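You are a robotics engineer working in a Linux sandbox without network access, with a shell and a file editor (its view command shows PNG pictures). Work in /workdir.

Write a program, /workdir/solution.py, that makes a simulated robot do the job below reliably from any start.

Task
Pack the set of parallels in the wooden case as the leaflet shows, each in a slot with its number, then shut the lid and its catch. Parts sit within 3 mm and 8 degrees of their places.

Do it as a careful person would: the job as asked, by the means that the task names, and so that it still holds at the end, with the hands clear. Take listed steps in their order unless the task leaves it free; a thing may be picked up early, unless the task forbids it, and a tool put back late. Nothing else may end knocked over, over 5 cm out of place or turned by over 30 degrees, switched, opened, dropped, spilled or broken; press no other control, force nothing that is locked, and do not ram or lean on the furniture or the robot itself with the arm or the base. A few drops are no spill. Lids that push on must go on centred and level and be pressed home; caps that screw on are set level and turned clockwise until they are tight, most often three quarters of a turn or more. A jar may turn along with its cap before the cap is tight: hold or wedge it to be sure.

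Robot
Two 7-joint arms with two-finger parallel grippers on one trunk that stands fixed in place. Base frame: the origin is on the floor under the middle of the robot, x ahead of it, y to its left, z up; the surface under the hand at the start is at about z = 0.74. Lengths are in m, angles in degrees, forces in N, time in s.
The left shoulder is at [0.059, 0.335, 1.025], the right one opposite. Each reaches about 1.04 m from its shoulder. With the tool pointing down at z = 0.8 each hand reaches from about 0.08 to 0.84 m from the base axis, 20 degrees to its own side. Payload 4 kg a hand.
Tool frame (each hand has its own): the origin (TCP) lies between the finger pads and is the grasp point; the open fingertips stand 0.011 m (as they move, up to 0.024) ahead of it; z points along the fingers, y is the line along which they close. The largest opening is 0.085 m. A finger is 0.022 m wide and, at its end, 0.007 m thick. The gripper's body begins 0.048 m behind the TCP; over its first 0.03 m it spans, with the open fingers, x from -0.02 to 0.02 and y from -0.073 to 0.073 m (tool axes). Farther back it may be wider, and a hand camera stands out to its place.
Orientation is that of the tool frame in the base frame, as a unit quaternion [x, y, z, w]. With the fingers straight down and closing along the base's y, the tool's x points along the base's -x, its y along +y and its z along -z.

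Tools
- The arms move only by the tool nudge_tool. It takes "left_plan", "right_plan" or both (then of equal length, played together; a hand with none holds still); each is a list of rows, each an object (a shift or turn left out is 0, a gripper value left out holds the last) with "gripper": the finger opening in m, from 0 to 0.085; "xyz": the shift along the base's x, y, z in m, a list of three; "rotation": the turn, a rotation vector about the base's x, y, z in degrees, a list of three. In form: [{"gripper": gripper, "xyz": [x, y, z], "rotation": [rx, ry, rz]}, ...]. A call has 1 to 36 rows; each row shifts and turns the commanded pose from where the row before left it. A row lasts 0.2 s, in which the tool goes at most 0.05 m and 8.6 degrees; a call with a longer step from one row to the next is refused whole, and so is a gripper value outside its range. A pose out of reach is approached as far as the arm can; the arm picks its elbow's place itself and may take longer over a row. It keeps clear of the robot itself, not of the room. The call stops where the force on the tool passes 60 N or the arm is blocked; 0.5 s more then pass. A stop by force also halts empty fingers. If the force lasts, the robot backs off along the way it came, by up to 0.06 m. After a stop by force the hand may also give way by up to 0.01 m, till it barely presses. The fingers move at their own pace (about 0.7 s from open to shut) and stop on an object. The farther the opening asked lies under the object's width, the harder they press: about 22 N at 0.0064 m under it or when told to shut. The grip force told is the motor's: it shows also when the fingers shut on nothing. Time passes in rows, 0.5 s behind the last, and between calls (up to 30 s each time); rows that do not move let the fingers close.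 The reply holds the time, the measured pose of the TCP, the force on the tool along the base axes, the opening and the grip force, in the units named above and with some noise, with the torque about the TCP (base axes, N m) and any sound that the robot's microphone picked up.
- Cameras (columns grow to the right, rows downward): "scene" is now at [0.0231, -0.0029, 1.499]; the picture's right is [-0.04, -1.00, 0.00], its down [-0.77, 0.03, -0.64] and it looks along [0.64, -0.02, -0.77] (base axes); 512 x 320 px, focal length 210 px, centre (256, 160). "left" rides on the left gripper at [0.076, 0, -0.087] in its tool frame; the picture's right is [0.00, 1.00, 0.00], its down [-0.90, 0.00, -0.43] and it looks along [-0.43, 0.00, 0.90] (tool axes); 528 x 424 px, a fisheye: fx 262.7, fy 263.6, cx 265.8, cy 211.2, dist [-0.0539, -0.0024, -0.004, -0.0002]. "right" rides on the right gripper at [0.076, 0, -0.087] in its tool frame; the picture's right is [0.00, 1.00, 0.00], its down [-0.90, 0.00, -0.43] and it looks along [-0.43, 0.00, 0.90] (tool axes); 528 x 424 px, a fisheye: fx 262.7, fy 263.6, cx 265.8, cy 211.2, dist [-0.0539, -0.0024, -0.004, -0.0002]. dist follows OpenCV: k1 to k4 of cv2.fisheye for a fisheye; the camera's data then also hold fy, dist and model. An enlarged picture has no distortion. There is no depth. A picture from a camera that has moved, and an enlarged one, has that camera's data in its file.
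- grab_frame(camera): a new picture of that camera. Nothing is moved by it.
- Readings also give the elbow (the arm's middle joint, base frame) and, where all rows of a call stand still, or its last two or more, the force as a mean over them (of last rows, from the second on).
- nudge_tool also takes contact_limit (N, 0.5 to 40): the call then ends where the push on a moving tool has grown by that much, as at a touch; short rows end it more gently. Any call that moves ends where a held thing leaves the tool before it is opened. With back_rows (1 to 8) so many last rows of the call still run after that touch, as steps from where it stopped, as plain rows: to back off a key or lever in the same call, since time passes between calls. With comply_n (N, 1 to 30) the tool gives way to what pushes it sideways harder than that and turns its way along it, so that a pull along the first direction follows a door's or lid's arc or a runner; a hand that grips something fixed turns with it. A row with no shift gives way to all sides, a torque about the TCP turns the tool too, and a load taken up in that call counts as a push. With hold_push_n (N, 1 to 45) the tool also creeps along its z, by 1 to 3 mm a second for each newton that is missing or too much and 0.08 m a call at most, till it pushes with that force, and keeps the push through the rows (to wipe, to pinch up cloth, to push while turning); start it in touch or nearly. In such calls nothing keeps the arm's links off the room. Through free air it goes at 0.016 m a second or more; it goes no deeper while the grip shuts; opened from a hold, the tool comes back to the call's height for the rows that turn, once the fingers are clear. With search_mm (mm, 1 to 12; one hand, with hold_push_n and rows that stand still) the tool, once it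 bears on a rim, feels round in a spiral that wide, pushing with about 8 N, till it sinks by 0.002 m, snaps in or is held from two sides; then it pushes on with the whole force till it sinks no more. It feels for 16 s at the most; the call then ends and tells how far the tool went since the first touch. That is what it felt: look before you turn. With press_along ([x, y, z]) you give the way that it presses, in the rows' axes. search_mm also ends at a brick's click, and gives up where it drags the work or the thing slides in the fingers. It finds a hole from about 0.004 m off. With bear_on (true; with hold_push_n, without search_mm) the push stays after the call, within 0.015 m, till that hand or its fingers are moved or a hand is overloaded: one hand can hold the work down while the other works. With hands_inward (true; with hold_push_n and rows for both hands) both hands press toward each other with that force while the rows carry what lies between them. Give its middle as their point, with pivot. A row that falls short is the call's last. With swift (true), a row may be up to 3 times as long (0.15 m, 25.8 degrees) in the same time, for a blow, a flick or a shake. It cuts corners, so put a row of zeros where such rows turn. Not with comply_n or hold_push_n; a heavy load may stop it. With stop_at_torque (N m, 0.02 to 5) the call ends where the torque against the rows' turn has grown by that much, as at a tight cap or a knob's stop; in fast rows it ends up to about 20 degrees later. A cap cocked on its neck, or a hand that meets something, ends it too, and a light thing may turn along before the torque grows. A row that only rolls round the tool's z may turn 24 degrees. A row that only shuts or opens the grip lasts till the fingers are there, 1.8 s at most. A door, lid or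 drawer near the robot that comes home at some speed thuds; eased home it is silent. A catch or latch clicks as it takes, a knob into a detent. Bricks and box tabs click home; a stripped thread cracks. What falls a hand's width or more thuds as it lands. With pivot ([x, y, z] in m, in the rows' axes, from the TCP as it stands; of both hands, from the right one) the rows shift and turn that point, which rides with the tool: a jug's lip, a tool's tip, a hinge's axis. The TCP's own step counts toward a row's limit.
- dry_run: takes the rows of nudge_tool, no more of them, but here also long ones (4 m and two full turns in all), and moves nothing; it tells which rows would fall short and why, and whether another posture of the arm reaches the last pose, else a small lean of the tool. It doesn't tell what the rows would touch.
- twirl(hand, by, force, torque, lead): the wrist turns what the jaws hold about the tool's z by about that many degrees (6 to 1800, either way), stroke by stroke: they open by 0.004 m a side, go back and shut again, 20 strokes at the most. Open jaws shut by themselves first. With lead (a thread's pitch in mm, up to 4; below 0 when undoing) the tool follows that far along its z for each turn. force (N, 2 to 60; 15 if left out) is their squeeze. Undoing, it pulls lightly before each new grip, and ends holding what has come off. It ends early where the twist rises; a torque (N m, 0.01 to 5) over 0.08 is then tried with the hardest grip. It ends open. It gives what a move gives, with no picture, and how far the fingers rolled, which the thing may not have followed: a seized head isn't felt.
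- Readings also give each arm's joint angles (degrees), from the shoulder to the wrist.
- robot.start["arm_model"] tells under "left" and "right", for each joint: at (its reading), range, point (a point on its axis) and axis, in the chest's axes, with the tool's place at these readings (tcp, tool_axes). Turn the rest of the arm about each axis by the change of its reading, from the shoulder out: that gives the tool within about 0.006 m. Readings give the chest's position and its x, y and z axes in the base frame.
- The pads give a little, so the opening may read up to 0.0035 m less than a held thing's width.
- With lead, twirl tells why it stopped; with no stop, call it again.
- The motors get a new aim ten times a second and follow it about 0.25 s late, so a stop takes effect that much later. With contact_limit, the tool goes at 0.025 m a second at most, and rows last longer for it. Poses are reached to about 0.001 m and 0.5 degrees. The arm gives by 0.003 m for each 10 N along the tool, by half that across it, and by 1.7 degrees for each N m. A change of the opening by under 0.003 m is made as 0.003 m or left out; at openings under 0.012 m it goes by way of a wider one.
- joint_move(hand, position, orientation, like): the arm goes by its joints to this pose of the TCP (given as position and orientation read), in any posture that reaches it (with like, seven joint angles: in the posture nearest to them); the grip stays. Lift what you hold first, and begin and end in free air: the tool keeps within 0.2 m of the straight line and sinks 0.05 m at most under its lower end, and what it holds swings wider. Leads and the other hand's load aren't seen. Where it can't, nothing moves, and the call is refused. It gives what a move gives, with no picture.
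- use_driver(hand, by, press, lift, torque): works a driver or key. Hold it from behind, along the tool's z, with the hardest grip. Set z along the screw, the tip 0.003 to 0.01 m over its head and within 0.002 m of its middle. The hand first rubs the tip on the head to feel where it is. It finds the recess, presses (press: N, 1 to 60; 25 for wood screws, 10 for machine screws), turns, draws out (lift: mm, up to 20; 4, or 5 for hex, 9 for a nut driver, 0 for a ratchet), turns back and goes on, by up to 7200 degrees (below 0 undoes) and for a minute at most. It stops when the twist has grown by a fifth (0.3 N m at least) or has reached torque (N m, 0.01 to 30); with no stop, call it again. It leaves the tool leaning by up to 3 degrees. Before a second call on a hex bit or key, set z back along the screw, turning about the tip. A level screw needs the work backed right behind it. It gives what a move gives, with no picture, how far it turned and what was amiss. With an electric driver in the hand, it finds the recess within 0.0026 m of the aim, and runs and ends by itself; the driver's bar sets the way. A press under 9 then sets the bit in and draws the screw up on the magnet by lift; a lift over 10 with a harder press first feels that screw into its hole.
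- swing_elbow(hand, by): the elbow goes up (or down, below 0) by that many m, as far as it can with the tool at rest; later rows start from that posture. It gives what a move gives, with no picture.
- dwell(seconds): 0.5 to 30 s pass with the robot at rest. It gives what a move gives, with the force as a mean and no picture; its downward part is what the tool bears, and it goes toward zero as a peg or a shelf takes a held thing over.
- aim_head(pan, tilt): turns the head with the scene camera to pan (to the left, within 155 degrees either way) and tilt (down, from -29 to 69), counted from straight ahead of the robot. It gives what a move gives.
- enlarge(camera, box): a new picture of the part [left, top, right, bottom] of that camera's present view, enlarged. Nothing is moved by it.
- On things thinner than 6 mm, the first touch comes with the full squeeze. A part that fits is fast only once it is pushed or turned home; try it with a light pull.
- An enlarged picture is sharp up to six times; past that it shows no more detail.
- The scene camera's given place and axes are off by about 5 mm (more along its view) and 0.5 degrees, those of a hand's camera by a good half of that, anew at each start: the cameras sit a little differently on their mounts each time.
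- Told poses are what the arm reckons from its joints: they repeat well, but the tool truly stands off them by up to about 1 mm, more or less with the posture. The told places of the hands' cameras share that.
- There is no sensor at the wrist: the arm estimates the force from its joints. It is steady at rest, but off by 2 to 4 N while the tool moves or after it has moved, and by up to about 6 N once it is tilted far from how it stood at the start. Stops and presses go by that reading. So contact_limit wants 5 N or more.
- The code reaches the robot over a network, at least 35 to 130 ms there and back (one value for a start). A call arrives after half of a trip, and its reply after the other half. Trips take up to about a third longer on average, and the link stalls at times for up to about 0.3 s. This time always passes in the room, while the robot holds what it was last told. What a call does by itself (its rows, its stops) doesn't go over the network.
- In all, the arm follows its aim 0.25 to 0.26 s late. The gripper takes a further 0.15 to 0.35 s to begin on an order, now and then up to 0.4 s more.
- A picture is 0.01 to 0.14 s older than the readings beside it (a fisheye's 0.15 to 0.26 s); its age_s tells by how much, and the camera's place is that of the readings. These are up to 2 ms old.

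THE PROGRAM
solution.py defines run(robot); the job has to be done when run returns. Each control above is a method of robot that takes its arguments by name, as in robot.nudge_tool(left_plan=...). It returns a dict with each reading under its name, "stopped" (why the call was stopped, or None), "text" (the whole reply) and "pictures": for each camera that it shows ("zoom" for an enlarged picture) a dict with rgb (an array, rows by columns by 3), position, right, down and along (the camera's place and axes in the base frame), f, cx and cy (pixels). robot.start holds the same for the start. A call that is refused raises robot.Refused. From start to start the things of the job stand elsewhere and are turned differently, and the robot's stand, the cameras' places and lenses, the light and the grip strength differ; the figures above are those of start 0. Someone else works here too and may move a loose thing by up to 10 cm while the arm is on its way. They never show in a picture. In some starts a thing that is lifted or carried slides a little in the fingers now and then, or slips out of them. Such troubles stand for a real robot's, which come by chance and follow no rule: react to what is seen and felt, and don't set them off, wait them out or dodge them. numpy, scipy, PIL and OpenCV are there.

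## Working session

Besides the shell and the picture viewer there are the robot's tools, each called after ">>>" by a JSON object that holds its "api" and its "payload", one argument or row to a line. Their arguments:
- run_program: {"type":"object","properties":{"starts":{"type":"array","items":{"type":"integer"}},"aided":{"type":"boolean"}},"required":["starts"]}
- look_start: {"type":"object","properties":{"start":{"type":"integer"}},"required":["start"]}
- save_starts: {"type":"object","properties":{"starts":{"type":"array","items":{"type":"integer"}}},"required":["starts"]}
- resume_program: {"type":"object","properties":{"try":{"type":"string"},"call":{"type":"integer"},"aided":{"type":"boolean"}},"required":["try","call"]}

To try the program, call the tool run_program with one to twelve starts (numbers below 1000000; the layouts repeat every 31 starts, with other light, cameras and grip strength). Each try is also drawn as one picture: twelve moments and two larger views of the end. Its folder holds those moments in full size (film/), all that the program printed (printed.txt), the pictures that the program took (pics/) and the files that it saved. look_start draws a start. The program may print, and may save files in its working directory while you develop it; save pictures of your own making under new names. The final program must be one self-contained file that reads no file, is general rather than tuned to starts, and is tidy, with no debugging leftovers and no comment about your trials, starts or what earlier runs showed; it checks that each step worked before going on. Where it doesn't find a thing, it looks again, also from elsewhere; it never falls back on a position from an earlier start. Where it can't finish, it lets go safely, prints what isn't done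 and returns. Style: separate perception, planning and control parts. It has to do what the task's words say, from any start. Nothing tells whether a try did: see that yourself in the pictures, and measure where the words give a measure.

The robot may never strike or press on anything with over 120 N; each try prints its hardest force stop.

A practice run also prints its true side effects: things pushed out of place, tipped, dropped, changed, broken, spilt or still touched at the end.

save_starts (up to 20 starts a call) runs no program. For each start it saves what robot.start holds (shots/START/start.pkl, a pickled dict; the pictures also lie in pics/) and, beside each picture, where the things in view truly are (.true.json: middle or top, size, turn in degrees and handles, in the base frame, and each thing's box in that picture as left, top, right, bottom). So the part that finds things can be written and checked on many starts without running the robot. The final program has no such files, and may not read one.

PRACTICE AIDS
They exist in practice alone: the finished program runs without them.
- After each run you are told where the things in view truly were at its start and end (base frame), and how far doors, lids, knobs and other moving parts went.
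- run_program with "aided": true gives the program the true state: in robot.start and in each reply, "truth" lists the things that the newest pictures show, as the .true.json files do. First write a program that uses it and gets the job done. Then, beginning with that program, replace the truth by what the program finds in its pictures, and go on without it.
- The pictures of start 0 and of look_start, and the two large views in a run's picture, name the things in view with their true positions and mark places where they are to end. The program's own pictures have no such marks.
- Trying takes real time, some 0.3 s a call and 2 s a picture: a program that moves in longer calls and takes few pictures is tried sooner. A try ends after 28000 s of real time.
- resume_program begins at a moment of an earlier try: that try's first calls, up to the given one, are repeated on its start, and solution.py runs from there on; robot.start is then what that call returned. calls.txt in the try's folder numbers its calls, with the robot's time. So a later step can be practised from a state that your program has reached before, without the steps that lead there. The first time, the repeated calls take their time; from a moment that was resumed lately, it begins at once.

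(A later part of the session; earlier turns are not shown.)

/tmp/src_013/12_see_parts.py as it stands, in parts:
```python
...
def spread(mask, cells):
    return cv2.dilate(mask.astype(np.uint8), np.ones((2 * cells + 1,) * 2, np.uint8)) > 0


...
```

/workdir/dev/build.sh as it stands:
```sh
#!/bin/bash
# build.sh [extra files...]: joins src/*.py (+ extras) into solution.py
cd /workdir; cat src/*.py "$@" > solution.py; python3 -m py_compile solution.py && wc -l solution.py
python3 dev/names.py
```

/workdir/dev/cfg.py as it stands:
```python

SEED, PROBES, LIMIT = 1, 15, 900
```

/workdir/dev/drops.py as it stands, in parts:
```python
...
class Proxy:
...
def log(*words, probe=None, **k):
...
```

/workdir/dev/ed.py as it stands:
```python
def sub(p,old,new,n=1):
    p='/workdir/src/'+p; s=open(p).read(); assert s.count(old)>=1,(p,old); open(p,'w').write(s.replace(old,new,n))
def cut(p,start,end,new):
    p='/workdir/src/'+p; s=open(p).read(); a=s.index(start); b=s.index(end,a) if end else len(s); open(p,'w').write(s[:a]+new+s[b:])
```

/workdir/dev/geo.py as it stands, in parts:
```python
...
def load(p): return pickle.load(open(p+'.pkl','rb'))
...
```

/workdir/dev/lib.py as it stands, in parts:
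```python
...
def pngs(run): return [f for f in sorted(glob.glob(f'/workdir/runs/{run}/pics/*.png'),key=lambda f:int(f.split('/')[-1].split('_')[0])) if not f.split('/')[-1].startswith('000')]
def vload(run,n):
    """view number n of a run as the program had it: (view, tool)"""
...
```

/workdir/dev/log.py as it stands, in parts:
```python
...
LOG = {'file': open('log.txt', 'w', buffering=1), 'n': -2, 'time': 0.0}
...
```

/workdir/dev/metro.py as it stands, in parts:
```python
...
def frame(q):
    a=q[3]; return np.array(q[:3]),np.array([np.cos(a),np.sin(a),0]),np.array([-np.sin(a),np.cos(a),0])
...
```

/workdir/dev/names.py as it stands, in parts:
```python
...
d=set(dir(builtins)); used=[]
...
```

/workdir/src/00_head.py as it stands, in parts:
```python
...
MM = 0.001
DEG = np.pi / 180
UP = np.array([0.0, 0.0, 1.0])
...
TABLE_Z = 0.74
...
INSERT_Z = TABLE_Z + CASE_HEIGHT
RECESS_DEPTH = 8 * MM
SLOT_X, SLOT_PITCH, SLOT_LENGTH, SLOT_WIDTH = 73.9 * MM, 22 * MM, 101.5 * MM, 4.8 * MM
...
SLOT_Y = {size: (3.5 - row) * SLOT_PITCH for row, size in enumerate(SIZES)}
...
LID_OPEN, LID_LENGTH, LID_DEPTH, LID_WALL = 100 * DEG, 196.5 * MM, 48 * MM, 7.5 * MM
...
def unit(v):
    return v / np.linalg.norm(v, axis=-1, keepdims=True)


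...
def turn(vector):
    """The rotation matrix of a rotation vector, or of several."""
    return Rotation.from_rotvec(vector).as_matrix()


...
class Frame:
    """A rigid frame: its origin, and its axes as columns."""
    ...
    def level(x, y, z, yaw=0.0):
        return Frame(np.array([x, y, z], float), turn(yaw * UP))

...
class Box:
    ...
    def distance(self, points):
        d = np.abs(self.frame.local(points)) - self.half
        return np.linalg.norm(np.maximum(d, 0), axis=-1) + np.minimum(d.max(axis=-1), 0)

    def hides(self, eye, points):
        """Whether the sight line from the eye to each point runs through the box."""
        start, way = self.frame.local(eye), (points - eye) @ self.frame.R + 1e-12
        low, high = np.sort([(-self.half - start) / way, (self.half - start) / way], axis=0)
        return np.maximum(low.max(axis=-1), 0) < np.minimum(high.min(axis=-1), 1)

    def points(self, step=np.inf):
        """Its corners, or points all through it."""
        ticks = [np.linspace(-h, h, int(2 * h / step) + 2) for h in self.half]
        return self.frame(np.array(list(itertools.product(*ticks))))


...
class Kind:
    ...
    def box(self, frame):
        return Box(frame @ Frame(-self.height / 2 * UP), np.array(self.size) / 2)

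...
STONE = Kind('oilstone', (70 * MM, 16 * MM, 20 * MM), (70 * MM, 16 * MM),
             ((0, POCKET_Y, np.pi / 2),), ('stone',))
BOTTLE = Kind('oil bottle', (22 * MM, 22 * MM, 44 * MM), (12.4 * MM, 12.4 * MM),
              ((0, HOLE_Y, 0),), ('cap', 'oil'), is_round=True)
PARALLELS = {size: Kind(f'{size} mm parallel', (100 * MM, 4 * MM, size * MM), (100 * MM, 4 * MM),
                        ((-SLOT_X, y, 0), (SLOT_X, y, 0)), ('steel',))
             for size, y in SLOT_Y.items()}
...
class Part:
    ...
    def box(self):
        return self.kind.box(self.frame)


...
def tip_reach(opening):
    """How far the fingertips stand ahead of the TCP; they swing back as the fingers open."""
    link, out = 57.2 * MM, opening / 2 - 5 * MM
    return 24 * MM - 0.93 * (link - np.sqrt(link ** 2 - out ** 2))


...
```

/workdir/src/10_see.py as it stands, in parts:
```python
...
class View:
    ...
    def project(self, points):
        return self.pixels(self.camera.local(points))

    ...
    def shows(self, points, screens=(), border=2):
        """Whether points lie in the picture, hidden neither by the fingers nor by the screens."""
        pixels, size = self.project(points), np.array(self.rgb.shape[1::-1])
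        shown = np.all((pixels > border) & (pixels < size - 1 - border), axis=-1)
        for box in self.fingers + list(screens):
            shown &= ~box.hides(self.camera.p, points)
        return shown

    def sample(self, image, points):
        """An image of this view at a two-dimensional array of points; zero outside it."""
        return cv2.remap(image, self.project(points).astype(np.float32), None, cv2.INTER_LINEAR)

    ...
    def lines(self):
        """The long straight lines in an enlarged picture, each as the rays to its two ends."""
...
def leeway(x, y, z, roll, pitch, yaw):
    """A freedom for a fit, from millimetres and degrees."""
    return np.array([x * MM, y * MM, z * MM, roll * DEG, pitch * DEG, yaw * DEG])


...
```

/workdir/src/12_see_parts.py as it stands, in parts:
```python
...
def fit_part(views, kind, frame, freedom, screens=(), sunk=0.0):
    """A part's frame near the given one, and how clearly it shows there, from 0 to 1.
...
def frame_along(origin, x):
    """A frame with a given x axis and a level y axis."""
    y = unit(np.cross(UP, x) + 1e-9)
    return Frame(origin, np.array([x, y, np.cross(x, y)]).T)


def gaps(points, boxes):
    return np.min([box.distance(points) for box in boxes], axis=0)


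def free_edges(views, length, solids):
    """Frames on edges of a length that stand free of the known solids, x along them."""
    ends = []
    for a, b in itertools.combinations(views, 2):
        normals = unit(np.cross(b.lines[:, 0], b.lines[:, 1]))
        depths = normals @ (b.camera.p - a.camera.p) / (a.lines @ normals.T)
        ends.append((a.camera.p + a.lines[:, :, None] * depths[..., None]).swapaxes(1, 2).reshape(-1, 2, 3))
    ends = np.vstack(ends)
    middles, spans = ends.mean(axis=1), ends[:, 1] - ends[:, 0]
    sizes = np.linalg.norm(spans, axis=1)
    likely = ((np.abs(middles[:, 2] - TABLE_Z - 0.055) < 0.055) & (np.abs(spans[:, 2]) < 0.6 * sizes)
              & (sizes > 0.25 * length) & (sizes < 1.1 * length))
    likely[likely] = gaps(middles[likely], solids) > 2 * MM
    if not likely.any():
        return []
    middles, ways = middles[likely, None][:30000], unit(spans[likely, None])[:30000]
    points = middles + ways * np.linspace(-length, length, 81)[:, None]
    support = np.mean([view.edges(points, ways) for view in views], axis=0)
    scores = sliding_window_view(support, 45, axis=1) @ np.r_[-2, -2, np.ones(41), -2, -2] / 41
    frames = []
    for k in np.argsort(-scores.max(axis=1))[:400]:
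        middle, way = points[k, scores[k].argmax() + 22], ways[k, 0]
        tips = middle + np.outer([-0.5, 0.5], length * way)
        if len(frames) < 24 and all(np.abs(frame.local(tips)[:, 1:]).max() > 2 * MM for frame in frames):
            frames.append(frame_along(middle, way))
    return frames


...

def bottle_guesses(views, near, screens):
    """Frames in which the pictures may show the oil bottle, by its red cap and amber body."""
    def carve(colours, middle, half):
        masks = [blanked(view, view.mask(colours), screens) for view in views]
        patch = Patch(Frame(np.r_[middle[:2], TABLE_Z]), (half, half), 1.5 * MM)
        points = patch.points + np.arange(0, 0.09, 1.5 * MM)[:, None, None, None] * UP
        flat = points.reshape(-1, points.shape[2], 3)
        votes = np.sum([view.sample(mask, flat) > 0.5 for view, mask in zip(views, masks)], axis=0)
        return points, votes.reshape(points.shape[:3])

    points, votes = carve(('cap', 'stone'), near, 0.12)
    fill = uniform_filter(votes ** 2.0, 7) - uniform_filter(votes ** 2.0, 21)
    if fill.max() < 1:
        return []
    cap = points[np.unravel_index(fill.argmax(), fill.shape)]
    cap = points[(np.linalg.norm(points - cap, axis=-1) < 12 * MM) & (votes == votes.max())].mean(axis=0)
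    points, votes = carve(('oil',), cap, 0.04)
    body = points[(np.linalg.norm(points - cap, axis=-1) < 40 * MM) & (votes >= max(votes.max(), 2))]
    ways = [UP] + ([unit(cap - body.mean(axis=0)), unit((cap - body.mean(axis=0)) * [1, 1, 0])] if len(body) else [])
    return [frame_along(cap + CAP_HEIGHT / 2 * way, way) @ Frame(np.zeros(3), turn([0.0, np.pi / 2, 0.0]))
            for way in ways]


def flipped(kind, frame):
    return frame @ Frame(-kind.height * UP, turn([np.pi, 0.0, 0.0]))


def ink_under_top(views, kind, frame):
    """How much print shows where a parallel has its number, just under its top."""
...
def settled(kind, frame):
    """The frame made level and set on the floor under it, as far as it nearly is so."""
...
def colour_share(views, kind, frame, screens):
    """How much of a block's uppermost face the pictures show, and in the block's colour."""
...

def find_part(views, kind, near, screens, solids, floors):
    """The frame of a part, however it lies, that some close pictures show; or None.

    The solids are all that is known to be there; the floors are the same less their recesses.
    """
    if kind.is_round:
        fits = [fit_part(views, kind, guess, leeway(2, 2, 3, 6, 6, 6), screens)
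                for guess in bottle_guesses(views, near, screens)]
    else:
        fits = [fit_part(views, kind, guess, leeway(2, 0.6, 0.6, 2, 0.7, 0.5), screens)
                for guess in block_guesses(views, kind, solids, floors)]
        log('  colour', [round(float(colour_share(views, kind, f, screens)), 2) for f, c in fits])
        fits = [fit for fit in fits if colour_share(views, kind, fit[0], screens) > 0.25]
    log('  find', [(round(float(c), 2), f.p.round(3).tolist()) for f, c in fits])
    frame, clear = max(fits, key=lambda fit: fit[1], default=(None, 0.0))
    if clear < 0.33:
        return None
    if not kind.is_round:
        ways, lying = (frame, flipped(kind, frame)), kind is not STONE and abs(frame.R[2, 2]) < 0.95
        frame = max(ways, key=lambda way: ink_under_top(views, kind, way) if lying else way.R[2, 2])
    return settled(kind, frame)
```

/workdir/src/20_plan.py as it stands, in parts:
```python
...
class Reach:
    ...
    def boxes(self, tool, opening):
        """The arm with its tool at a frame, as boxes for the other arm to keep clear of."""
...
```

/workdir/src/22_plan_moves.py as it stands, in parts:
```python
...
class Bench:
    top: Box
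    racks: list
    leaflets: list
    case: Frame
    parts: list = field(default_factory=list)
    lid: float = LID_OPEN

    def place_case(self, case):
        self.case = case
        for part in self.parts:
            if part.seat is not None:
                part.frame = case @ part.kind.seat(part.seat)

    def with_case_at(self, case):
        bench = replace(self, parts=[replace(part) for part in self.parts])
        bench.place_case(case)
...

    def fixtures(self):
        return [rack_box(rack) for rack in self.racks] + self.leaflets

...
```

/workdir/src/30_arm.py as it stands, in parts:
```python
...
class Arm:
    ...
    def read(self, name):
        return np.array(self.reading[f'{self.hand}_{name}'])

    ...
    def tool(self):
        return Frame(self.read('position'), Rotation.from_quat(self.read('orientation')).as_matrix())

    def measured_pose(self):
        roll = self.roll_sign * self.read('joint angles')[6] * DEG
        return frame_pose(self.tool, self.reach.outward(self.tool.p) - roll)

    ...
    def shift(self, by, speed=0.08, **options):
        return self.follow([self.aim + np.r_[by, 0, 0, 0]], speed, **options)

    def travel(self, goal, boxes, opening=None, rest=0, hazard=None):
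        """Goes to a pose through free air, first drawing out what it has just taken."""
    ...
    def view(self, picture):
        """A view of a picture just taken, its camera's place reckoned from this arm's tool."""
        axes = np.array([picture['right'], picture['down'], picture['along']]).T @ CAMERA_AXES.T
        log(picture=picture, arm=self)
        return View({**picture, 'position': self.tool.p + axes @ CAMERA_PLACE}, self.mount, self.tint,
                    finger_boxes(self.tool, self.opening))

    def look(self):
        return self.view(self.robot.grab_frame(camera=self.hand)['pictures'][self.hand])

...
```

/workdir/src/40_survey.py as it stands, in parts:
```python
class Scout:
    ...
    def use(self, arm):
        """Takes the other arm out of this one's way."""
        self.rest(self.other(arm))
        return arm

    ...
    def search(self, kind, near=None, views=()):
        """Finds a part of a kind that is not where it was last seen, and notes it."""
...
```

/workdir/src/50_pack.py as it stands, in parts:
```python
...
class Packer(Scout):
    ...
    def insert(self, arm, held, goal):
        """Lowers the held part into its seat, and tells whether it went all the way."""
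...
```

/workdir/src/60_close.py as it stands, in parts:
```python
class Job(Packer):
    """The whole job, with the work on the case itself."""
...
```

View /workdir/pics/a.png

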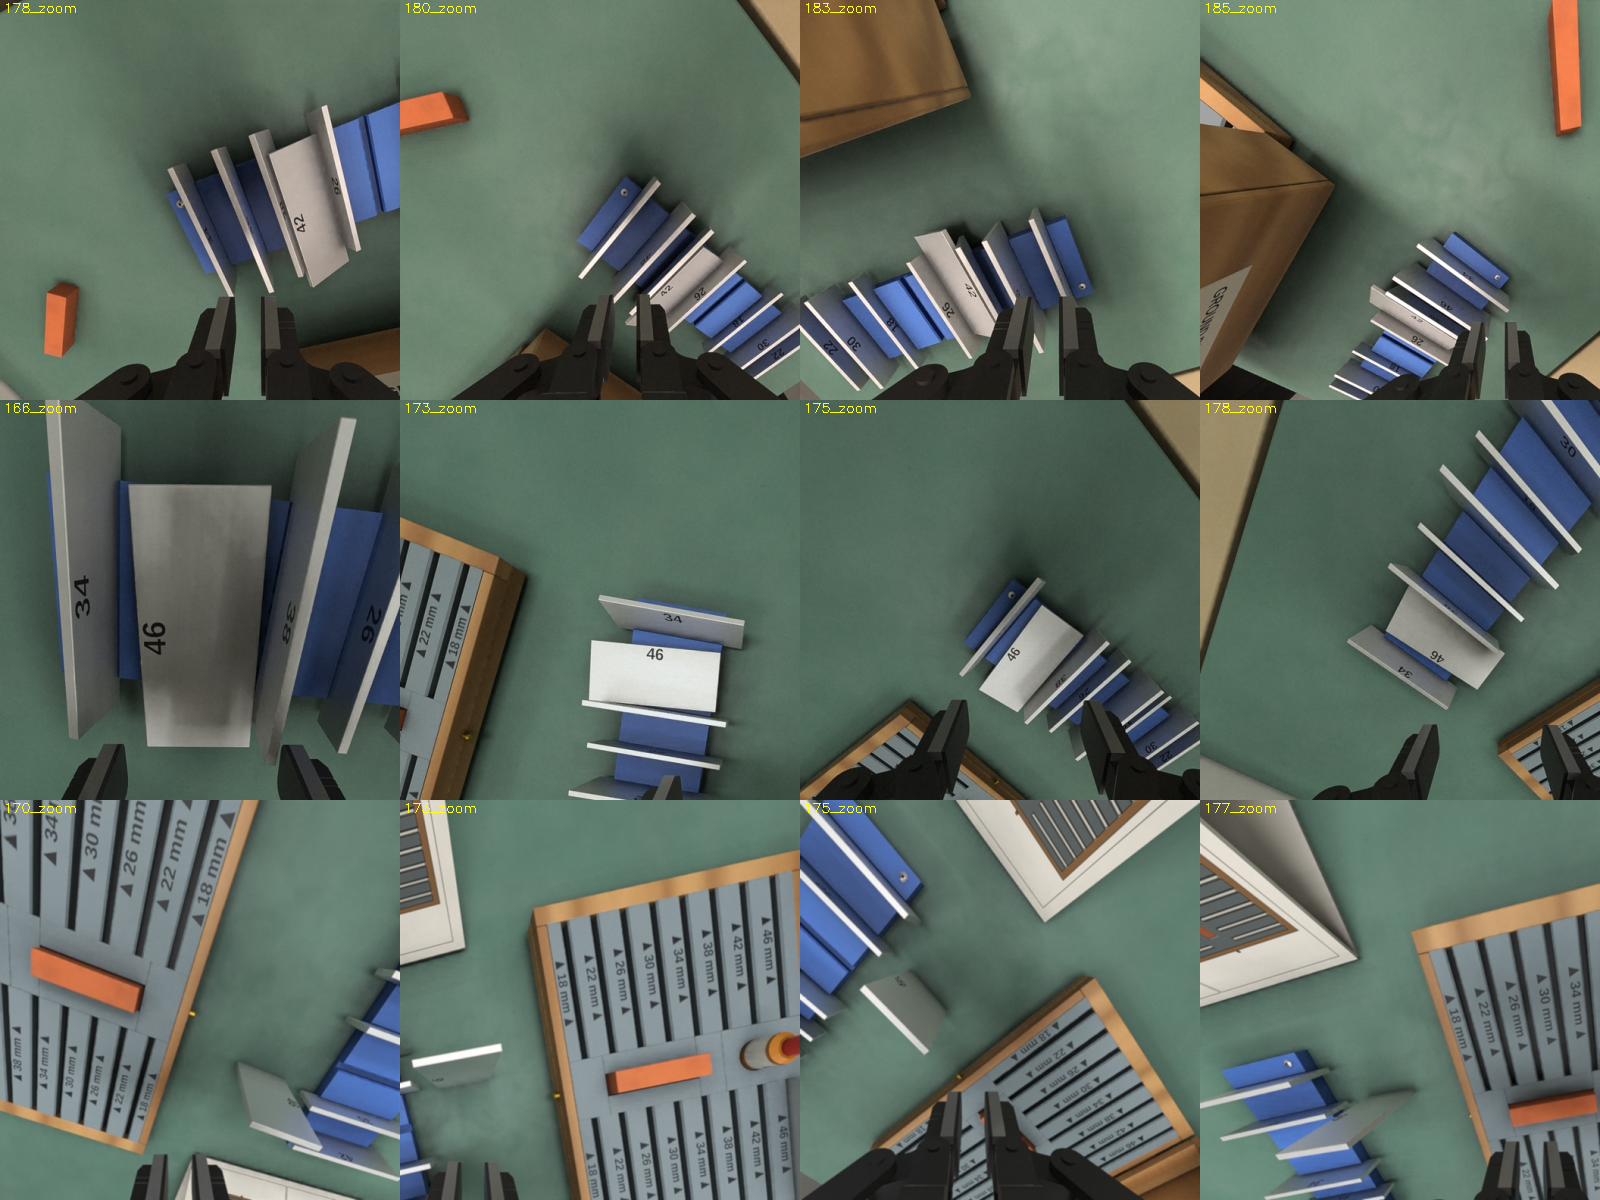

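```bash
cd /workdir && cat /tmp/o33; echo; ls shots | tr '\n' ' '; ls runs/019_start7 | grep -v pkl; sed -n '170,180p' runs/019_start7/calls.txt | cut -c1-150; grep -n "v04[5-9]\|v05" runs/019_start7/log.txt | grep "FOUND\|TROUBLE\|astray\|TAKE\|pinch" | cut -c1-220; ls runs/019_start7/pics | head -5
```

```text
0 [0. 0.] 1s max 1.7 | 1 [-75.   0.] 8s max 1.7 | 2 [-50.   0.] 2s max 1.7 | 3 [-25.   0.] 2s max 1.9 | 4 [-125.  -50.] 17s max 1.8 | 5 [0. 0.] 1s max 1.9 | 6 [0. 0.] 1s max 1.7 | 7 [0. 0.] 1s max 1.7 | 8 [-25.  25.] 2s max 2.3 | 9 [0. 0.] 1s max 1.7 | 10 [-25.   0.] 2s max 1.8 | 11 [0. 0.] 1s max 2.0 | 12 [0. 0.] 1s max 1.7 | 13 [0. 0.] 1s max 1.7 | 14 [ 0. 25.] 1s max 2.4 | 15 [  0. -25.] 2s max 1.9 | 16 [0. 0.] 1s max 1.7 | 17 [-25.   0.] 2s max 2.0 | 18 [0. 0.] 1s max 1.7 | 19 [-150.    0.] 3s max 1.7 | 20 [0. 0.] 1s max 1.8 | 21 [0. 0.] 1s max 1.7 | 22 [-100.    0.] 11s max 1.7 | 23 [0. 0.] 1s max 1.7 | 24 [0. 0.] 1s max 1.9 | 25 [-200.   50.] 14s max 2.5 | 26 [0. 0.] 1s max 1.7 | 27 [0. 0.] 1s max 2.1 | 28 [0. 0.] 1s max 2.0 | 29 [-100.   25.] 5s max 2.0 | 30 [-50.   0.] 6s max 1.8 | 
0 1 10 11 12 13 14 15 16 17 18 19 2 20 21 22 23 24 25 26 27 28 29 3 30 31 32 33 4 5 6 62 7 8 9 calls.txt
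film
film.png
log.txt
pics
printed.txt
solution.py
73: 233.6 v045 TAKE 46 mm parallel right [-0.5, -0.1, -0.5, -0.0, -0.0, -0.0] 0.64 cost 0.74 grip [-4.2, 0.0, 3.6]
74: 237.1 v045   pinch 0.004 [ 0.9 -0.8  2.1]
76: 240.5 v045 TROUBLE the 46 mm parallel was let fall
80: 254.9 v049 FOUND 46 mm parallel near [ 0.667  -0.1897] 4 (array([ 0.6981, -0.2293,  0.757 ]), array([-0.,  1.,  0.]), 96) TRUE [([0.646, 0.296, 0.77], -90.0, 0), ([0.675, -0.232, 0.756], -84.0, 90)]
81: 254.9 v049   astray onward False width 46.0 play 0.012 tool z [ 0. -0. -1.]
82: 267.4 v050 TAKE 46 mm parallel right [-0.4, -0.9, 0.1, -0.0, 0.0, -0.0] 0.69 cost 3.23 grip [44.0, 15.3, -23.0]
83: 275.3 v050   pinch 0.05 [-3.2  0.6  3.5]
84: 278.7 v050 TROUBLE the 46 mm parallel did not come between the fingers
89: 295.9 v054 FOUND 46 mm parallel near [ 0.6983 -0.2297] 4 (array([ 0.6964, -0.2307,  0.755 ]), array([0., 1., 0.]), 94) TRUE [([0.646, 0.296, 0.77], -90.0, 0), ([0.673, -0.232, 0.756], -86.0, 90)]
90: 295.9 v054   astray onward False width 46.0 play 0.012 tool z [ 0.  0. -1.]
000_left.json
000_left.png
000_right.json
000_right.png
000_scene.json
```

```bash
cd /workdir && export OMP_NUM_THREADS=1 && cat > dev/mkresume.py <<'E'
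# mkresume.py RUN VIEW: writes dev/state.py (state at that view) and prints the call to resume at
exec(open('/workdir/dev/lib.py').read())
import base64,os
run,n=sys.argv[1],int(sys.argv[2]); s=int(run.split('start')[1])
start=pickle.load(open(f'/workdir/shots/{s%31}/start.pkl','rb'))
arms={}; bench=None
for k in range(n,0,-1):
    f=f'/workdir/runs/{run}/v{k:03d}.pkl'
    if not os.path.exists(f): continue
    meta,hand,tool,mount,tint,opening,state,load,*_=pickle.load(open(f,'rb'))
    arms.setdefault(hand,(mount,tint,load if k==n else None)); bench=bench or state
pics={h:{k:v for k,v in start['pictures'][h].items() if k!='rgb'} for h in ('left','right')}
S=dict(arms=arms,bench=bench,pics=pics,model=start['arm_model'],chest=(start['chest position'],start['chest axes']))
open('/workdir/dev/state.py','w').write(f'''
import base64
STATE = pickle.loads(base64.b64decode({base64.b64encode(pickle.dumps(S))!r}))
KINDS = {{k.name: k for k in (STONE, BOTTLE, *PARALLELS.values())}}
def resumed(robot):
    class P:
        start = {{**robot.start, 'arm_model': STATE['model'], 'chest position': STATE['chest'][0], 'chest axes': STATE['chest'][1],
                 'pictures': {{h: {{**m, 'rgb': np.full((424, 528, 3), (60, 110, 80), np.uint8)}} for h, m in STATE['pics'].items()}}}}
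        Refused = robot.Refused
        def __getattr__(self, name): return getattr(robot, name)
    proxy = P()
    if 'Proxy' in globals(): LOG['robot'] = proxy = Proxy(proxy)
    job = Job(proxy); log(job=job); d = STATE['bench']
    for arm in job.arms:
        mount, arm.tint, load = STATE['arms'][arm.hand]; arm.mount = Frame(*mount)
        arm.load = load and Part(KINDS[load[0]], Frame(*load[1:]))
    job.bench = Bench(Box(Frame(d['top'][0]), d['top'][1]), [Frame(*r) for r in d['racks']], [Box(Frame(p, R), h) for p, R, h in d['leaflets']], Frame(*d['case']), [Part(KINDS[k], Frame(p, R), s) for k, p, R, s in d['parts']], d['lid'])
    return job
''')
print('resume',run,'call',int(pngs(run)[n-1].split('/')[-1].split('_')[0])-1)
E
python3 dev/mkresume.py 019_start7 49; sed -n '155,165p' runs/019_start7/calls.txt | cut -c1-120
cat > /tmp/x1.py <<'E'
def run(robot):
    job = resumed(robot); b = job.bench; kind = PARALLELS[46]
    job.search(kind, np.array([0.675, -0.232, 0.76]))
    part = b.parts[-1]; arm = job.use(job.arms[1])
    def truth():
        arm.look(); log('T', [(t['centre'], t['yaw'], t['tilt']) for t in LOG['robot'].truth if 'parallel' in t['name'] and t['centre'][0] > 0.62 and t['centre'][1] < -0.1])
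    def drag(point, shift, force, yaw):
        pose = np.r_[point + tip_reach(0) * UP + 0.045 * UP, yaw, 0, 0]
        arm.travel(pose, b.boxes(), 0.0, rest=1)
        arm.shift(-0.037 * UP, contact_limit=8)
        arm.shift(-0.012 * UP, 0.02, contact_limit=5)
        log('touch', arm.tool.p - tip_reach(0) * UP, arm.read('wrist_force'))
        arm.shift(np.array(shift), 0.03, hold_push_n=force)
        log('dragged', arm.tool.p - tip_reach(0) * UP, arm.read('wrist_force'), arm.reading['text'][-300:])
        arm.aim = arm.measured_pose()
        arm.shift(0.08 * UP); truth()
    c = part.box().frame.p + 0.002 * UP
    drag(c, [0, -0.03, 0], 6, np.pi / 2)
    drag(c + [0, -0.03, 0], [0, -0.07, 0], 10, np.pi / 2)
    t = [t for t in LOG['robot'].truth if 'parallel' in t['name'] and t['tilt'] > 60][0]
    drag(np.array(t['centre']) + 0.002 * UP, [-0.08, 0, 0], 6, np.pi / 2)
E
dev/build.sh dev/log.py dev/drops.py dev/cfg.py dev/state.py /tmp/x1.py
```

```text
resume 019_start7 call 162
2429 solution.py
ATTR? arm shape 1000
```

```bash
cd /workdir && head -c 700 runs/019_start7/calls.txt; echo; grep -n "^16[0-4]\b" runs/019_start7/calls.txt | cut -c1-120; wc -l runs/019_start7/calls.txt; ls runs/019_start7/pics | grep png | sort -n | sed -n '48,56p' | tr '\n' ' '
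```

```text
1 1.4 s nudge_tool
2 7.6 s nudge_tool
3 7.6 s grab_frame
4 9.0 s nudge_tool
5 15.0 s nudge_tool
6 15.0 s grab_frame
7 17.6 s nudge_tool
8 17.6 s grab_frame
9 21.6 s nudge_tool
10 25.4 s nudge_tool
11 25.4 s enlarge
12 31.9 s nudge_tool
13 31.9 s enlarge
14 37.5 s nudge_tool
15 41.2 s nudge_tool
16 41.3 s enlarge
17 46.6 s nudge_tool
18 46.6 s enlarge
19 49.7 s nudge_tool
20 49.8 s enlarge
21 57.9 s nudge_tool
22 61.4 s nudge_tool
23 61.5 s enlarge
24 69.9 s nudge_tool
25 72.7 s nudge_tool
26 72.7 s enlarge
27 74.6 s nudge_tool
28 74.7 s enlarge
29 76.7 s nudge_tool
30 76.7 s enlarge
31 78.8 s nudge_tool
32 78.8 s enlarge
33 86.3 s nudge_tool
34 89.1 s nudge_tool
35 89.1 s enlarge
36 91.3 s n
151 runs/019_start7/calls.txt
150_zoom.png 157_zoom.png 159_zoom.png 161_zoom.png 163_zoom.png 166_zoom.png 173_zoom.png 175_zoom.png 178_zoom.png 
```

```bash
cd /workdir && tail -32 runs/019_start7/calls.txt | tr '\n' ';'; echo; grep -c "enlarge\|grab" runs/019_start7/calls.txt;  ls runs/019_start7/pics | grep png | sort -n | tr '\n' ' ' | sed 's/_zoom.png//g'
```

```text
120 221.9 s nudge_tool;121 221.9 s enlarge;122 229.8 s nudge_tool;123 233.6 s nudge_tool;124 233.6 s enlarge;125 235.7 s nudge_tool;126 237.1 s nudge_tool;127 238.7 s nudge_tool;128 240.5 s nudge_tool;129 244.2 s nudge_tool;130 244.3 s enlarge;131 249.7 s nudge_tool;132 249.7 s enlarge;133 252.9 s nudge_tool;134 252.9 s enlarge;135 254.9 s nudge_tool;136 255.0 s enlarge;137 267.4 s nudge_tool;138 267.4 s enlarge;139 269.5 s nudge_tool;140 275.3 s nudge_tool;141 277.5 s nudge_tool;142 278.7 s nudge_tool;143 282.9 s nudge_tool;144 282.9 s enlarge;145 286.1 s nudge_tool;146 286.1 s enlarge;147 289.7 s nudge_tool;148 291.5 s swing_elbow;149 291.5 s enlarge;150 295.9 s nudge_tool;151 295.9 s enlarge;
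54
000_left.png 000_right.png 000_scene.png 004_left.png 008_right.png 010_left.png 014 017 021 024 026 030 034 036 039 041 045 048 050 053 055 062 064 071_left.png 073_left.png 076_left.png 078 082 088 091 097_right.png 100_right.png 102_right.png 104 106 110 116 118 125_left.png 127_left.png 129_left.png 131 134 139 142 144 146 150 157 159 161 163 166 173 175 178 180 
```

```bash
cd /workdir && export OMP_NUM_THREADS=1 && python3 - <<'E'
s=open('dev/mkresume.py').read()
s=s[:s.index("print('resume'")]+"calls=[l.split() for l in open(f'/workdir/runs/{run}/calls.txt')]\nprint('resume',run,'call',int([c for c in calls if c[-1] in ('enlarge','grab_frame')][n-1][0])-1)\n"
open('dev/mkresume.py','w').write(s)
E
python3 dev/mkresume.py 019_start7 49
```

```text
resume 019_start7 call 135
```

>>> {"api": "resume_program", "payload": {
  "try": "019_start7",
  "call": 135,
  "aided": true
}}

```text
start 7: the program ran to its end; ended at 307 s after 26 calls; force stops 0; side effects: none; picture: runs/020_start7/film.png
truly, at the start (base frame, m): wooden case middle [0.62, 0.006, 0.754], turned -12.0 degrees; steel parallel middle [0.486, 0.295, 0.76], turned -90.0 degrees; steel parallel middle [0.518, 0.295, 0.756], turned -90.0 degrees; steel parallel middle [0.55, 0.295, 0.766], turned -90.0 degrees; steel parallel middle [0.582, 0.295, 0.758], turned -90.0 degrees; steel parallel middle [0.614, 0.295, 0.764], turned -90.0 degrees; steel parallel middle [0.646, 0.295, 0.77], turned -90.0 degrees; steel parallel middle [0.678, 0.295, 0.762], turned -90.0 degrees; steel parallel middle [0.71, 0.295, 0.768], turned -90.0 degrees; steel parallel middle [0.486, -0.245, 0.758], turned -90.0 degrees; steel parallel middle [0.518, -0.245, 0.762], turned -90.0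 degrees; steel parallel middle [0.55, -0.245, 0.756], turned -90.0 degrees; steel parallel middle [0.582, -0.245, 0.768], turned -90.0 degrees; steel parallel middle [0.614, -0.245, 0.76], turned -90.0 degrees; steel parallel middle [0.646, -0.245, 0.766], turned -90.0 degrees; steel parallel middle [0.678, -0.245, 0.77], turned -90.0 degrees
truly, at the end (base frame, m): wooden case middle [0.62, 0.006, 0.754], turned -12.0 degrees; steel parallel middle [0.486, 0.295, 0.76], turned -90.0 degrees; steel parallel middle [0.518, 0.295, 0.756], turned -90.0 degrees; steel parallel middle [0.55, 0.295, 0.766], turned -90.0 degrees; steel parallel middle [0.582, 0.295, 0.758], turned -90.0 degrees; steel parallel middle [0.614, 0.295, 0.764], turned -90.0 degrees; steel parallel middle [0.646, 0.296, 0.77], turned -90.0 degrees; steel parallel middle [0.678, 0.295, 0.762], turned -90.0 degrees; steel parallel middle [0.71, 0.295, 0.768], turned -90.0 degrees; steel parallel middle [0.486, -0.245, 0.758], turned -90.0 degrees; steel parallel middle [0.518, -0.245, 0.762], turned -90.0 degrees; steel parallel middle [0.55, -0.245, 0.756], turned -90.0 degrees; steel parallel middle [0.582, -0.245, 0.768], turned -90.0 degrees; steel parallel middle [0.614, -0.245, 0.76], turned -90.0 degrees; steel parallel middle [0.646, -0.245, 0.766], turned -91.0 degrees; steel parallel middle [0.669, -0.319, 0.75], turned -92.0 degrees
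```

```bash
cd /workdir && grep "touch\|dragged\| T \|FOUND\|!!" runs/020_start7/log.txt | cut -c1-520
```

```text
 272.0 v004 FOUND 46 mm parallel near [ 0.675 -0.232] 4 (array([ 0.6983, -0.2297,  0.757 ]), array([-0., -1., -0.]), -85) TRUE [([0.646, 0.296, 0.77], -90.0, 0), ([0.675, -0.232, 0.756], -84.0, 90)]
 283.2 v004 touch [ 0.6742 -0.2319  0.7582] [-0.2 -0.4  3. ]
 285.1 v004 dragged [ 0.6751 -0.2602  0.758 ] [1.7 3.3 5.3] inger_force: 32.9
 286.9 v005 T [([0.646, -0.245, 0.766], -89.0, 0), ([0.676, -0.258, 0.756], -84.0, 90)]
 291.7 v005 touch [ 0.6748 -0.2633  0.7582] [0.2 0.4 2. ]
 294.9 v005 dragged [ 0.6764 -0.3312  0.7518] [-0.2  3.   8.6] ger_force: 33.0
 296.8 v006 T [([0.646, -0.245, 0.766], -89.0, 0), ([0.678, -0.319, 0.75], -84.0, 89)]
 301.3 v006 touch [ 0.6762 -0.3207  0.7534] [ 0.3 -0.5  1.9]
 304.8 v006 dragged [ 0.5976 -0.3213  0.7399] [ 4.3 -0.1  2.3] width: 0.0
 306.6 v007 T [([0.646, -0.245, 0.766], -91.0, 0), ([0.669, -0.319, 0.75], -92.0, 90)]
```

```bash
cd /workdir && export OMP_NUM_THREADS=1 && cat > dev/scenes.py <<'E'
# scenes(): the searches of harness runs, with the truth of the searched kind
exec(open('/workdir/dev/lib.py').read())
import re,ast,time
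def scenes(*runs):
    for pat in runs:
        for d in sorted(glob.glob(f'/workdir/runs/{pat}*')):
            run=d.split('/')[-1]
            for l in open(d+'/log.txt'):
                m=re.match(r'\s*([\d.]+) v(\d+) FOUND (.*) near \[\s*(\S+)\s+(\S+?)\s*\] (\d+) .* TRUE (.*)',l)
                if m and float(m[1])>121:
                    n,c=int(m[2]),int(m[6]); yield run,list(range(n-c+1,n+1)),KINDS[m[3]],np.array([float(m[4]),float(m[5]),INSERT_Z]),ast.literal_eval(m[7])
if __name__=='__main__' and sys.argv[0].endswith('scenes.py'):
    for run,ns,kind,near,truth in scenes(*sys.argv[1:]):
        b=vload(run,ns[-1])[0].bench
        t=[t for t in truth if all(np.linalg.norm(p.box().frame.p-t[0])>0.003 for p in b.parts if p.kind is kind)]
        t=sorted(t,key=lambda t:np.linalg.norm((t[0]-near)[:2]))[:1]
        print(run[4:],ns[-1],kind.name[:6],t and (round(np.linalg.norm((t[0][0]-near)[:2])*1000),t[0][0][2],t[0][2]),end=' | ')
E
python3 dev/scenes.py 019
```

```text
start0 22 oil bo [] | start0 28 46 mm  (121, 0.742, 90) | start0 33 46 mm  (23, 0.742, 90) | start0 46 46 mm  (142, 0.742, 90) | start0 51 42 mm  (59, 0.761, 0) | start0 70 38 mm  (104, 0.744, 88) | start0 75 38 mm  (36, 0.77, 90) | start0 98 34 mm  [] | start0 103 34 mm  [] | start0 108 34 mm  [] | start0 114 34 mm  [] | start0 118 34 mm  [] | start0 124 34 mm  [] | start0 129 34 mm  [] | start0 134 34 mm  [] | start0 146 34 mm  [] | start0 156 34 mm  [] | start16 29 oilsto [] | start21 22 oil bo [] | start21 27 46 mm  (30, 0.77, 90) | start21 32 46 mm  (24, 0.742, 90) | start21 37 46 mm  (24, 0.742, 90) | start21 50 42 mm  (66, 0.767, 55) | start21 55 38 mm  (3, 0.766, 16) | start21 60 38 mm  (4, 0.766, 19) | start21 65 38 mm  (5, 0.756, 90) | start21 70 38 mm  (4, 0.766, 13) | start21 75 34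 mm  (0, 0.764, 0) | start21 140 26 mm  (54, 0.742, 90) | start21 145 26 mm  (60, 0.761, 103) | start27 44 46 mm  (18, 0.77, 90) | start27 64 42 mm  (123, 0.742, 90) | start27 69 42 mm  (55, 0.749, 69) | start27 74 42 mm  (28, 0.742, 90) | start27 79 42 mm  (20, 0.742, 90) | start27 108 26 mm  (87, 0.756, 90) | start5 29 oilsto [] | start5 41 46 mm  (3, 0.77, 0) | start5 53 46 mm  (75, 0.79, 90) | start5 58 46 mm  (33, 0.79, 90) | start5 85 34 mm  [] | start5 90 34 mm  [] | start5 95 34 mm  [] | start5 101 34 mm  [] | start5 114 30 mm  (43, 0.745, 85) | start5 119 30 mm  (32, 0.742, 90) | start5 128 26 mm  (5, 0.781, 0) | start5 137 22 mm  (46, 0.758, 0) | start5 150 18 mm  (5, 0.749, 0) | start7 44 46 mm  (4, 0.77, 0) | start7 49 46 mm  (43, 0.756, 90) | start7 54 46 mm  (25, 0.756, 90) | 
```

```bash
cd /workdir && export OMP_NUM_THREADS=1 && cp -r src old_src_019b && python3 - <<'E'
exec(open('dev/ed.py').read())
cut('00_head.py','    def hides(self, eye, points):','    def points(self','''    def entry(self, eye, ways):
        """At what multiple of each way a sight line from the eye enters the box; infinite if never."""
        start, ways = self.frame.local(eye), ways @ self.frame.R + 1e-12
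        near, far = (-start - np.sign(ways) * self.half) / ways, (np.sign(ways) * self.half - start) / ways
        near, far = np.maximum(near.max(axis=-1), 0), far.min(axis=-1)
        return np.where(near < far, near, np.inf)

    def hides(self, eye, points):
        return self.entry(eye, points - eye) < 1

''')
cut('12_see_parts.py','def free_edges(','def bottle_guesses','''def block_edges(half, step):
    """Points along the twelve edges of a block, and for each the axis along which it runs."""
    points, runs = [], []
    for run, signs in itertools.product(range(3), itertools.product((-1, 1), repeat=2)):
        ticks = np.linspace(-1, 1, int(2 * half[run] / step) + 2)[1:-1]
        points += [np.insert(np.array(signs, float), run, tick) * half for tick in ticks]
        runs += [run] * len(ticks)
    return np.array(points), np.array(runs)


class Clues:
    """An enlarged picture, with what the known boxes hide and the known edges explain in it."""

    def __init__(self, view, boxes, marks):
        self.view, shape = view, view.rgb.shape[1::-1]
        grid = np.dstack(np.meshgrid(*[np.arange(1, size, 3) for size in shape]))
        rays = unit(np.dstack([(grid - view.centre) / view.focal, np.ones(grid.shape[:2])])) @ view.camera.R.T
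        depth = np.min([box.entry(view.camera.p, rays) for box in boxes + view.fingers], axis=0)
        self.depth = cv2.resize(np.float32(np.minimum(depth, 2)), shape, interpolation=cv2.INTER_NEAREST)
        known = np.zeros(view.rgb.shape[:2], np.uint8)
        known[tuple(np.round(view.project(marks[self.open(marks[:, None])[:, 0]])).astype(int).T[::-1].clip(0, shape[0] - 1))] = 1
        self.fresh = np.float32(1 - 0.85 * spread(known, 3))

    def open(self, points):
        """Whether no known thing hides the points."""
        return np.linalg.norm(points - self.view.camera.p, axis=-1) < self.view.sample(self.depth, points) + 3 * MM

    def edges(self, points, along):
        """How clearly edges show at the points, and how much that tells."""
        return self.view.edges(points, along), self.open(points) * self.view.sample(self.fresh, points)


def free_edges(clues, length, solids):
    """Frames on edges of a length that no known thing explains, x along them."""
    ends = []
    for a, b in itertools.combinations([clue.view for clue in clues], 2):
        normals = unit(np.cross(b.lines[:, 0], b.lines[:, 1]))
        depths = normals @ (b.camera.p - a.camera.p) / (a.lines @ normals.T)
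        ends.append((a.camera.p + a.lines[:, :, None] * depths[..., None]).swapaxes(1, 2).reshape(-1, 2, 3))
    ends = np.vstack(ends)
    middles, spans = ends.mean(axis=1), ends[:, 1] - ends[:, 0]
    sizes = np.linalg.norm(spans, axis=1)
    likely = (np.abs(middles[:, 2] - TABLE_Z - 0.055) < 0.055) & (sizes > 0.25 * length) & (sizes < 1.1 * length)
    likely[likely] = gaps(middles[likely], solids) > 0.5 * MM
    if not likely.any():
        return []
    middles, ways = middles[likely, None][:30000], unit(spans[likely, None])[:30000]
    points = middles + ways * np.linspace(-length, length, 81)[:, None]
    clear, weight = np.array([clue.edges(points, ways) for clue in clues]).swapaxes(0, 1)
    support = ((clear * weight).sum(axis=0) + 0.1) / (weight.sum(axis=0) + 1)
    scores = sliding_window_view(support, 45, axis=1) @ np.r_[-2, -2, np.ones(41), -2, -2] / 41
    frames = []
    for k in np.argsort(-scores.max(axis=1))[:600]:
        middle, way = points[k, scores[k].argmax() + 22], ways[k, 0]
        tips = middle + np.outer([-0.5, 0.5], length * way)
        if len(frames) < 24 and all(np.abs(frame.local(tips) * [0.04, 1, 1]).max() > 2.5 * MM for frame in frames):
            frames.append(frame_along(middle, way))
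    return frames


def rate_blocks(clues, kind, frames):
    """How well blocks at some frames show: with clear edges on all sides, and plain faces."""
    half = np.array(kind.size) / 2
    axes = np.array([frame.R for frame in frames])
    middles = np.array([frame.p for frame in frames]) - half[2] * axes[:, :, 2]
    local, runs = block_edges(half, 6 * MM)
    groups = np.array([(runs == run) & (local[:, 2 - run] * sign > 0) for run in (0, 2) for sign in (-1, 1)]).T
    inner = np.array(list(itertools.product(np.linspace(-0.9, 0.9, 10), (-1, 1), (-0.7, -0.35, 0, 0.35, 0.7)))) * half
    sums, rough = 0.0, 0.0
    for clue in clues:
        eyes = np.einsum('ni,nij->nj', clue.view.camera.p - middles, axes)[:, None]
        facing = (np.sign(local) * unit(eyes - local) * (1 - np.eye(3)[runs])).max(axis=-1) > 0
        clear, weight = clue.edges(middles[:, None] + local @ axes.transpose(0, 2, 1), axes[:, :, runs].swapaxes(1, 2))
        sums = sums + np.array([clear * weight * facing, weight * facing]) @ groups
        points = middles[:, None] + inner @ axes.transpose(0, 2, 1)
        weight = clue.open(points) * (np.sign(inner[:, 1]) * unit(eyes)[..., 1] > 0.25)
        clear = np.maximum(*[clue.view.edges(points, axes[:, None, :, run]) for run in (0, 2)])
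        rough = rough + np.array([clear * weight, weight]).sum(axis=-1)
    doubt = 0.25 * groups.sum(axis=0)
    sides = (sums[0] + 0.2 * doubt) / (sums[1] + doubt)
    return np.prod(sides, axis=1) ** 0.25 - 0.5 * rough[0] / (rough[1] + 10)


def block_guesses(edges, kind, solids, floors):
    """Frames in which a block has one of some edges, and rests on the known things."""
    half = np.array(kind.size) / 2
    rolls = turn(np.outer(np.arange(0, 360, 3) * DEG, [1, 0, 0]))
    corners = Box(Frame(np.zeros(3)), half).points(12 * MM)
    for edge, side in itertools.product(edges, (-1, 1)):
        axes = edge.R @ rolls
        middles = edge.p - axes @ (half * [0, side, 1])
        points = middles[:, None] + corners @ axes.transpose(0, 2, 1)
        near = [[box for box in boxes if box.distance(edge.p) < 0.09] for boxes in (floors, solids)]
        if near[0] and near[1]:
            rests = (gaps(points, near[0]).min(axis=1) > -2.5 * MM) & (gaps(points, near[1]).min(axis=1) < 4 * MM)
            if rests.any():
                yield [Frame(middle + half[2] * R[:, 2], R) for middle, R in zip(middles[rests], axes[rests])]


''')
cut('12_see_parts.py','def find_part(',None,'''def find_bottle(views, near, screens):
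    """The frame of the oil bottle, however it lies, if some close pictures show it; or None."""
    fits = [fit_part(views, BOTTLE, guess, leeway(2, 2, 3, 6, 6, 6), screens)
            for guess in bottle_guesses(views, near, screens)]
    frame, clear = max(fits, key=lambda fit: fit[1], default=(None, 0.0))
    return settled(BOTTLE, frame) if clear > 0.33 else None


def is_rightly_sized(clues, kind, frame):
    """Whether no parallel of the next size explains the pictures clearly better."""
    rivals = [rate_blocks(clues, other, [frame, frame @ Frame((other.height - kind.height) * UP)]).max()
              for other in PARALLELS.values() if 0 < abs(other.height - kind.height) < 5 * MM]
    return kind is STONE or max(rivals) < rate_blocks(clues, kind, [frame])[0] + 0.03


def find_block(views, kinds, bench):
    """A block of one of some kinds that close pictures show but the bench lacks, and how well."""
    solids, floors, screens = bench.boxes(), bench.boxes(sunk=RECESS_DEPTH), bench.screens()
    clues = [Clues(view, solids[:1] + solids[3:], bench.marks()) for view in views]
    edges = {length: free_edges(clues, length, solids) for length in {kind.size[0] for kind in kinds}}
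    guesses, fits = [], []
    for kind in kinds:
        for frames in block_guesses(edges[kind.size[0]], kind, solids, floors):
            rates = rate_blocks(clues, kind, frames)
            guesses.append((rates.max(), kind, frames[rates.argmax()]))
    guesses = sorted(guesses, key=lambda guess: -guess[0])[:5]
    guesses += [(0, part.kind, part.frame) for part in bench.former if part.kind in kinds and views[0].shows(part.frame.p)]
    for _, kind, guess in guesses:
        frame = settled(kind, fit_part(views, kind, guess, leeway(2, 0.6, 0.6, 2, 0.7, 0.5), screens)[0])
        rate = rate_blocks(clues, kind, [frame])[0] + 0.04 * (np.abs(frame.R[2]).max() > 0.9999)
        log('  guess', kind.name, round(_, 2), round(rate, 2), kind.box(frame).frame.p.round(3), frame.R[2].round(2), round(colour_share(views, kind, frame, screens), 2), is_rightly_sized(clues, kind, frame))
        if colour_share(views, kind, frame, screens) > 0.2 and is_rightly_sized(clues, kind, frame):
            fits.append((rate, kind, frame))
    rate, kind, frame = max(fits, key=lambda fit: fit[0], default=(0.0, None, None))
    if rate < 0.3:
        return None, 0.0
    ways, lying = (frame, flipped(kind, frame)), kind is not STONE and abs(frame.R[2, 2]) < 0.95
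    return Part(kind, max(ways, key=lambda way: ink_under_top(views, kind, way) if lying else way.R[2, 2])), rate


''')
sub('22_plan_moves.py',"    lid: float = LID_OPEN\n","    lid: float = LID_OPEN\n    former: list = field(default_factory=list)      # parts as they lay when they were taken\n")
sub('22_plan_moves.py',"    def fixtures(self):",'''    def marks(self):
        """Points along the edges of the known parts, and of the slots."""
        slots = [Box(self.case @ Frame.level(x, y, 0), np.array([SLOT_LENGTH, SLOT_WIDTH, 0]) / 2)
                 for x in (-SLOT_X, SLOT_X) for y in SLOT_Y.values()]
        return np.vstack([box.frame(block_edges(box.half, MM)[0]) for box in slots + [p.box() for p in self.parts]])

    def fixtures(self):''')
E
cat > /tmp/p1.py <<'E'
exec(open('/workdir/dev/scenes.py').read().split("if __name__")[0])
L=[]
def log(*a,**k):
    if a and a[0]=='  guess': L.append(a[1:])
part,parts=int(sys.argv[1]),int(sys.argv[2]); only=sys.argv[4:]
for i,(run,ns,kind,near,truth) in enumerate(scenes(sys.argv[3])):
    name=f'{run[9:]}:{ns[-1]}'
    if i%parts!=part or kind is BOTTLE or (only and name not in only): continue
    views=[vload(run,n)[0] for n in ns]; b=views[-1].bench; L.clear()
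    t=[t for t in truth if all(np.linalg.norm(p.box().frame.p-t[0])>0.003 for p in b.parts if p.kind is kind)]
    t=sorted(t,key=lambda t:np.linalg.norm((t[0]-near)[:2]))[:1]
    t0=time.time(); p,rate=find_block(views,[kind],b); t0=time.time()-t0
    tilt=p and round(np.arccos(np.clip(p.frame.R[2,2],-1,1))/DEG)
    err=p and t and round(np.linalg.norm(p.box().frame.p-t[0][0])/MM,1)
    others=[g[2] for g in L if t and np.linalg.norm(g[3]-t[0][0])>0.006]
    print(name,kind.name[:2],f'{rate:.2f}','err',err,'tilt',tilt,t and t[0][2],'false',max(others,default=None),f'{t0:.0f}s',flush=True)
    if only: print(t,*L,sep='\n')
E
python3 /tmp/p1.py 0 2 019 > /tmp/o1 2>&1 & python3 /tmp/p1.py 1 2 019 > /tmp/o2 2>&1; wait; cat /tmp/o1 /tmp/o2 | sort -V | paste - - 
```

```text
0:28 46 0.67 err 0.8 tilt 90 90 false 0.41 5s	0:33 46 0.73 err 0.6 tilt 90 90 false None 5s
0:46 46 0.65 err 0.9 tilt 90 90 false None 5s	0:51 42 0.40 err 1.4 tilt 0 0 false 0.32 5s
0:70 38 0.67 err 1.0 tilt 90 88 false None 5s	0:75 38 0.67 err 0.5 tilt 90 90 false None 6s
0:98 34 0.54 err [] tilt 90 [] false None 5s	0:103 34 0.00 err None tilt None [] false None 5s
0:108 34 0.34 err [] tilt 40 [] false None 3s	0:114 34 0.00 err None tilt None [] false None 3s
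0:118 34 0.00 err None tilt None [] false None 3s	0:124 34 0.40 err [] tilt 39 [] false None 3s
0:129 34 0.00 err None tilt None [] false None 4s	0:134 34 0.47 err [] tilt 90 [] false None 5s
0:146 34 0.00 err None tilt None [] false None 5s	0:156 34 0.34 err [] tilt 28 [] false None 5s
5:29 oi 0.44 err [] tilt 69 [] false None 5s	5:41 46 0.33 err 0.3 tilt 0 0 false 0.32 4s
5:53 46 0.00 err None tilt None 90 false 0.33 3s	5:58 46 0.00 err None tilt None 90 false 0.22 4s
5:85 34 0.00 err None tilt None [] false None 4s	5:90 34 0.32 err [] tilt 24 [] false None 5s
5:95 34 0.31 err [] tilt 0 [] false None 4s	5:101 34 0.37 err [] tilt 10 [] false None 5s
5:114 30 0.51 err 0.9 tilt 84 85 false None 5s	5:119 30 0.72 err 0.3 tilt 90 90 false None 4s
5:128 26 0.38 err 0.1 tilt 0 0 false 0.34 5s	5:137 22 0.00 err None tilt None 0 false 0.3 4s
5:150 18 0.46 err 168.1 tilt 126 0 false 0.46 4s	7:44 46 0.30 err 0.7 tilt 0 0 false 0.22 5s
7:49 46 0.66 err 1.2 tilt 90 90 false 0.13 5s	7:54 46 0.69 err 1.2 tilt 90 90 false None 5s
16:29 oi 0.42 err [] tilt 75 [] false None 5s	21:27 46 0.68 err 0.8 tilt 90 90 false None 5s
21:32 46 0.72 err 0.8 tilt 90 90 false None 6s	21:37 46 0.72 err 1.2 tilt 90 90 false None 6s
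21:50 42 0.34 err 45.2 tilt 156 55 false 0.34 6s	21:55 38 0.54 err 20.4 tilt 55 16 false 0.54 6s
21:60 38 0.55 err 21.3 tilt 58 19 false 0.55 6s	21:65 38 0.53 err 36.5 tilt 15 90 false 0.53 5s
21:70 38 0.50 err 143.4 tilt 99 13 false 0.5 5s	21:75 34 0.33 err 68.7 tilt 9 0 false 0.33 5s
21:140 26 0.73 err 1.8 tilt 90 90 false 0.54 4s	21:145 26 0.61 err 0.6 tilt 101 103 false None 5s
27:44 46 0.67 err 0.9 tilt 90 90 false None 5s	27:64 42 0.62 err 0.6 tilt 90 90 false None 5s
27:69 42 0.66 err 1.1 tilt 69 69 false None 5s	27:74 42 0.74 err 0.8 tilt 90 90 false None 4s
27:79 42 0.72 err 0.9 tilt 90 90 false None 4s	27:108 26 0.62 err 0.9 tilt 88 90 false None 5s
```

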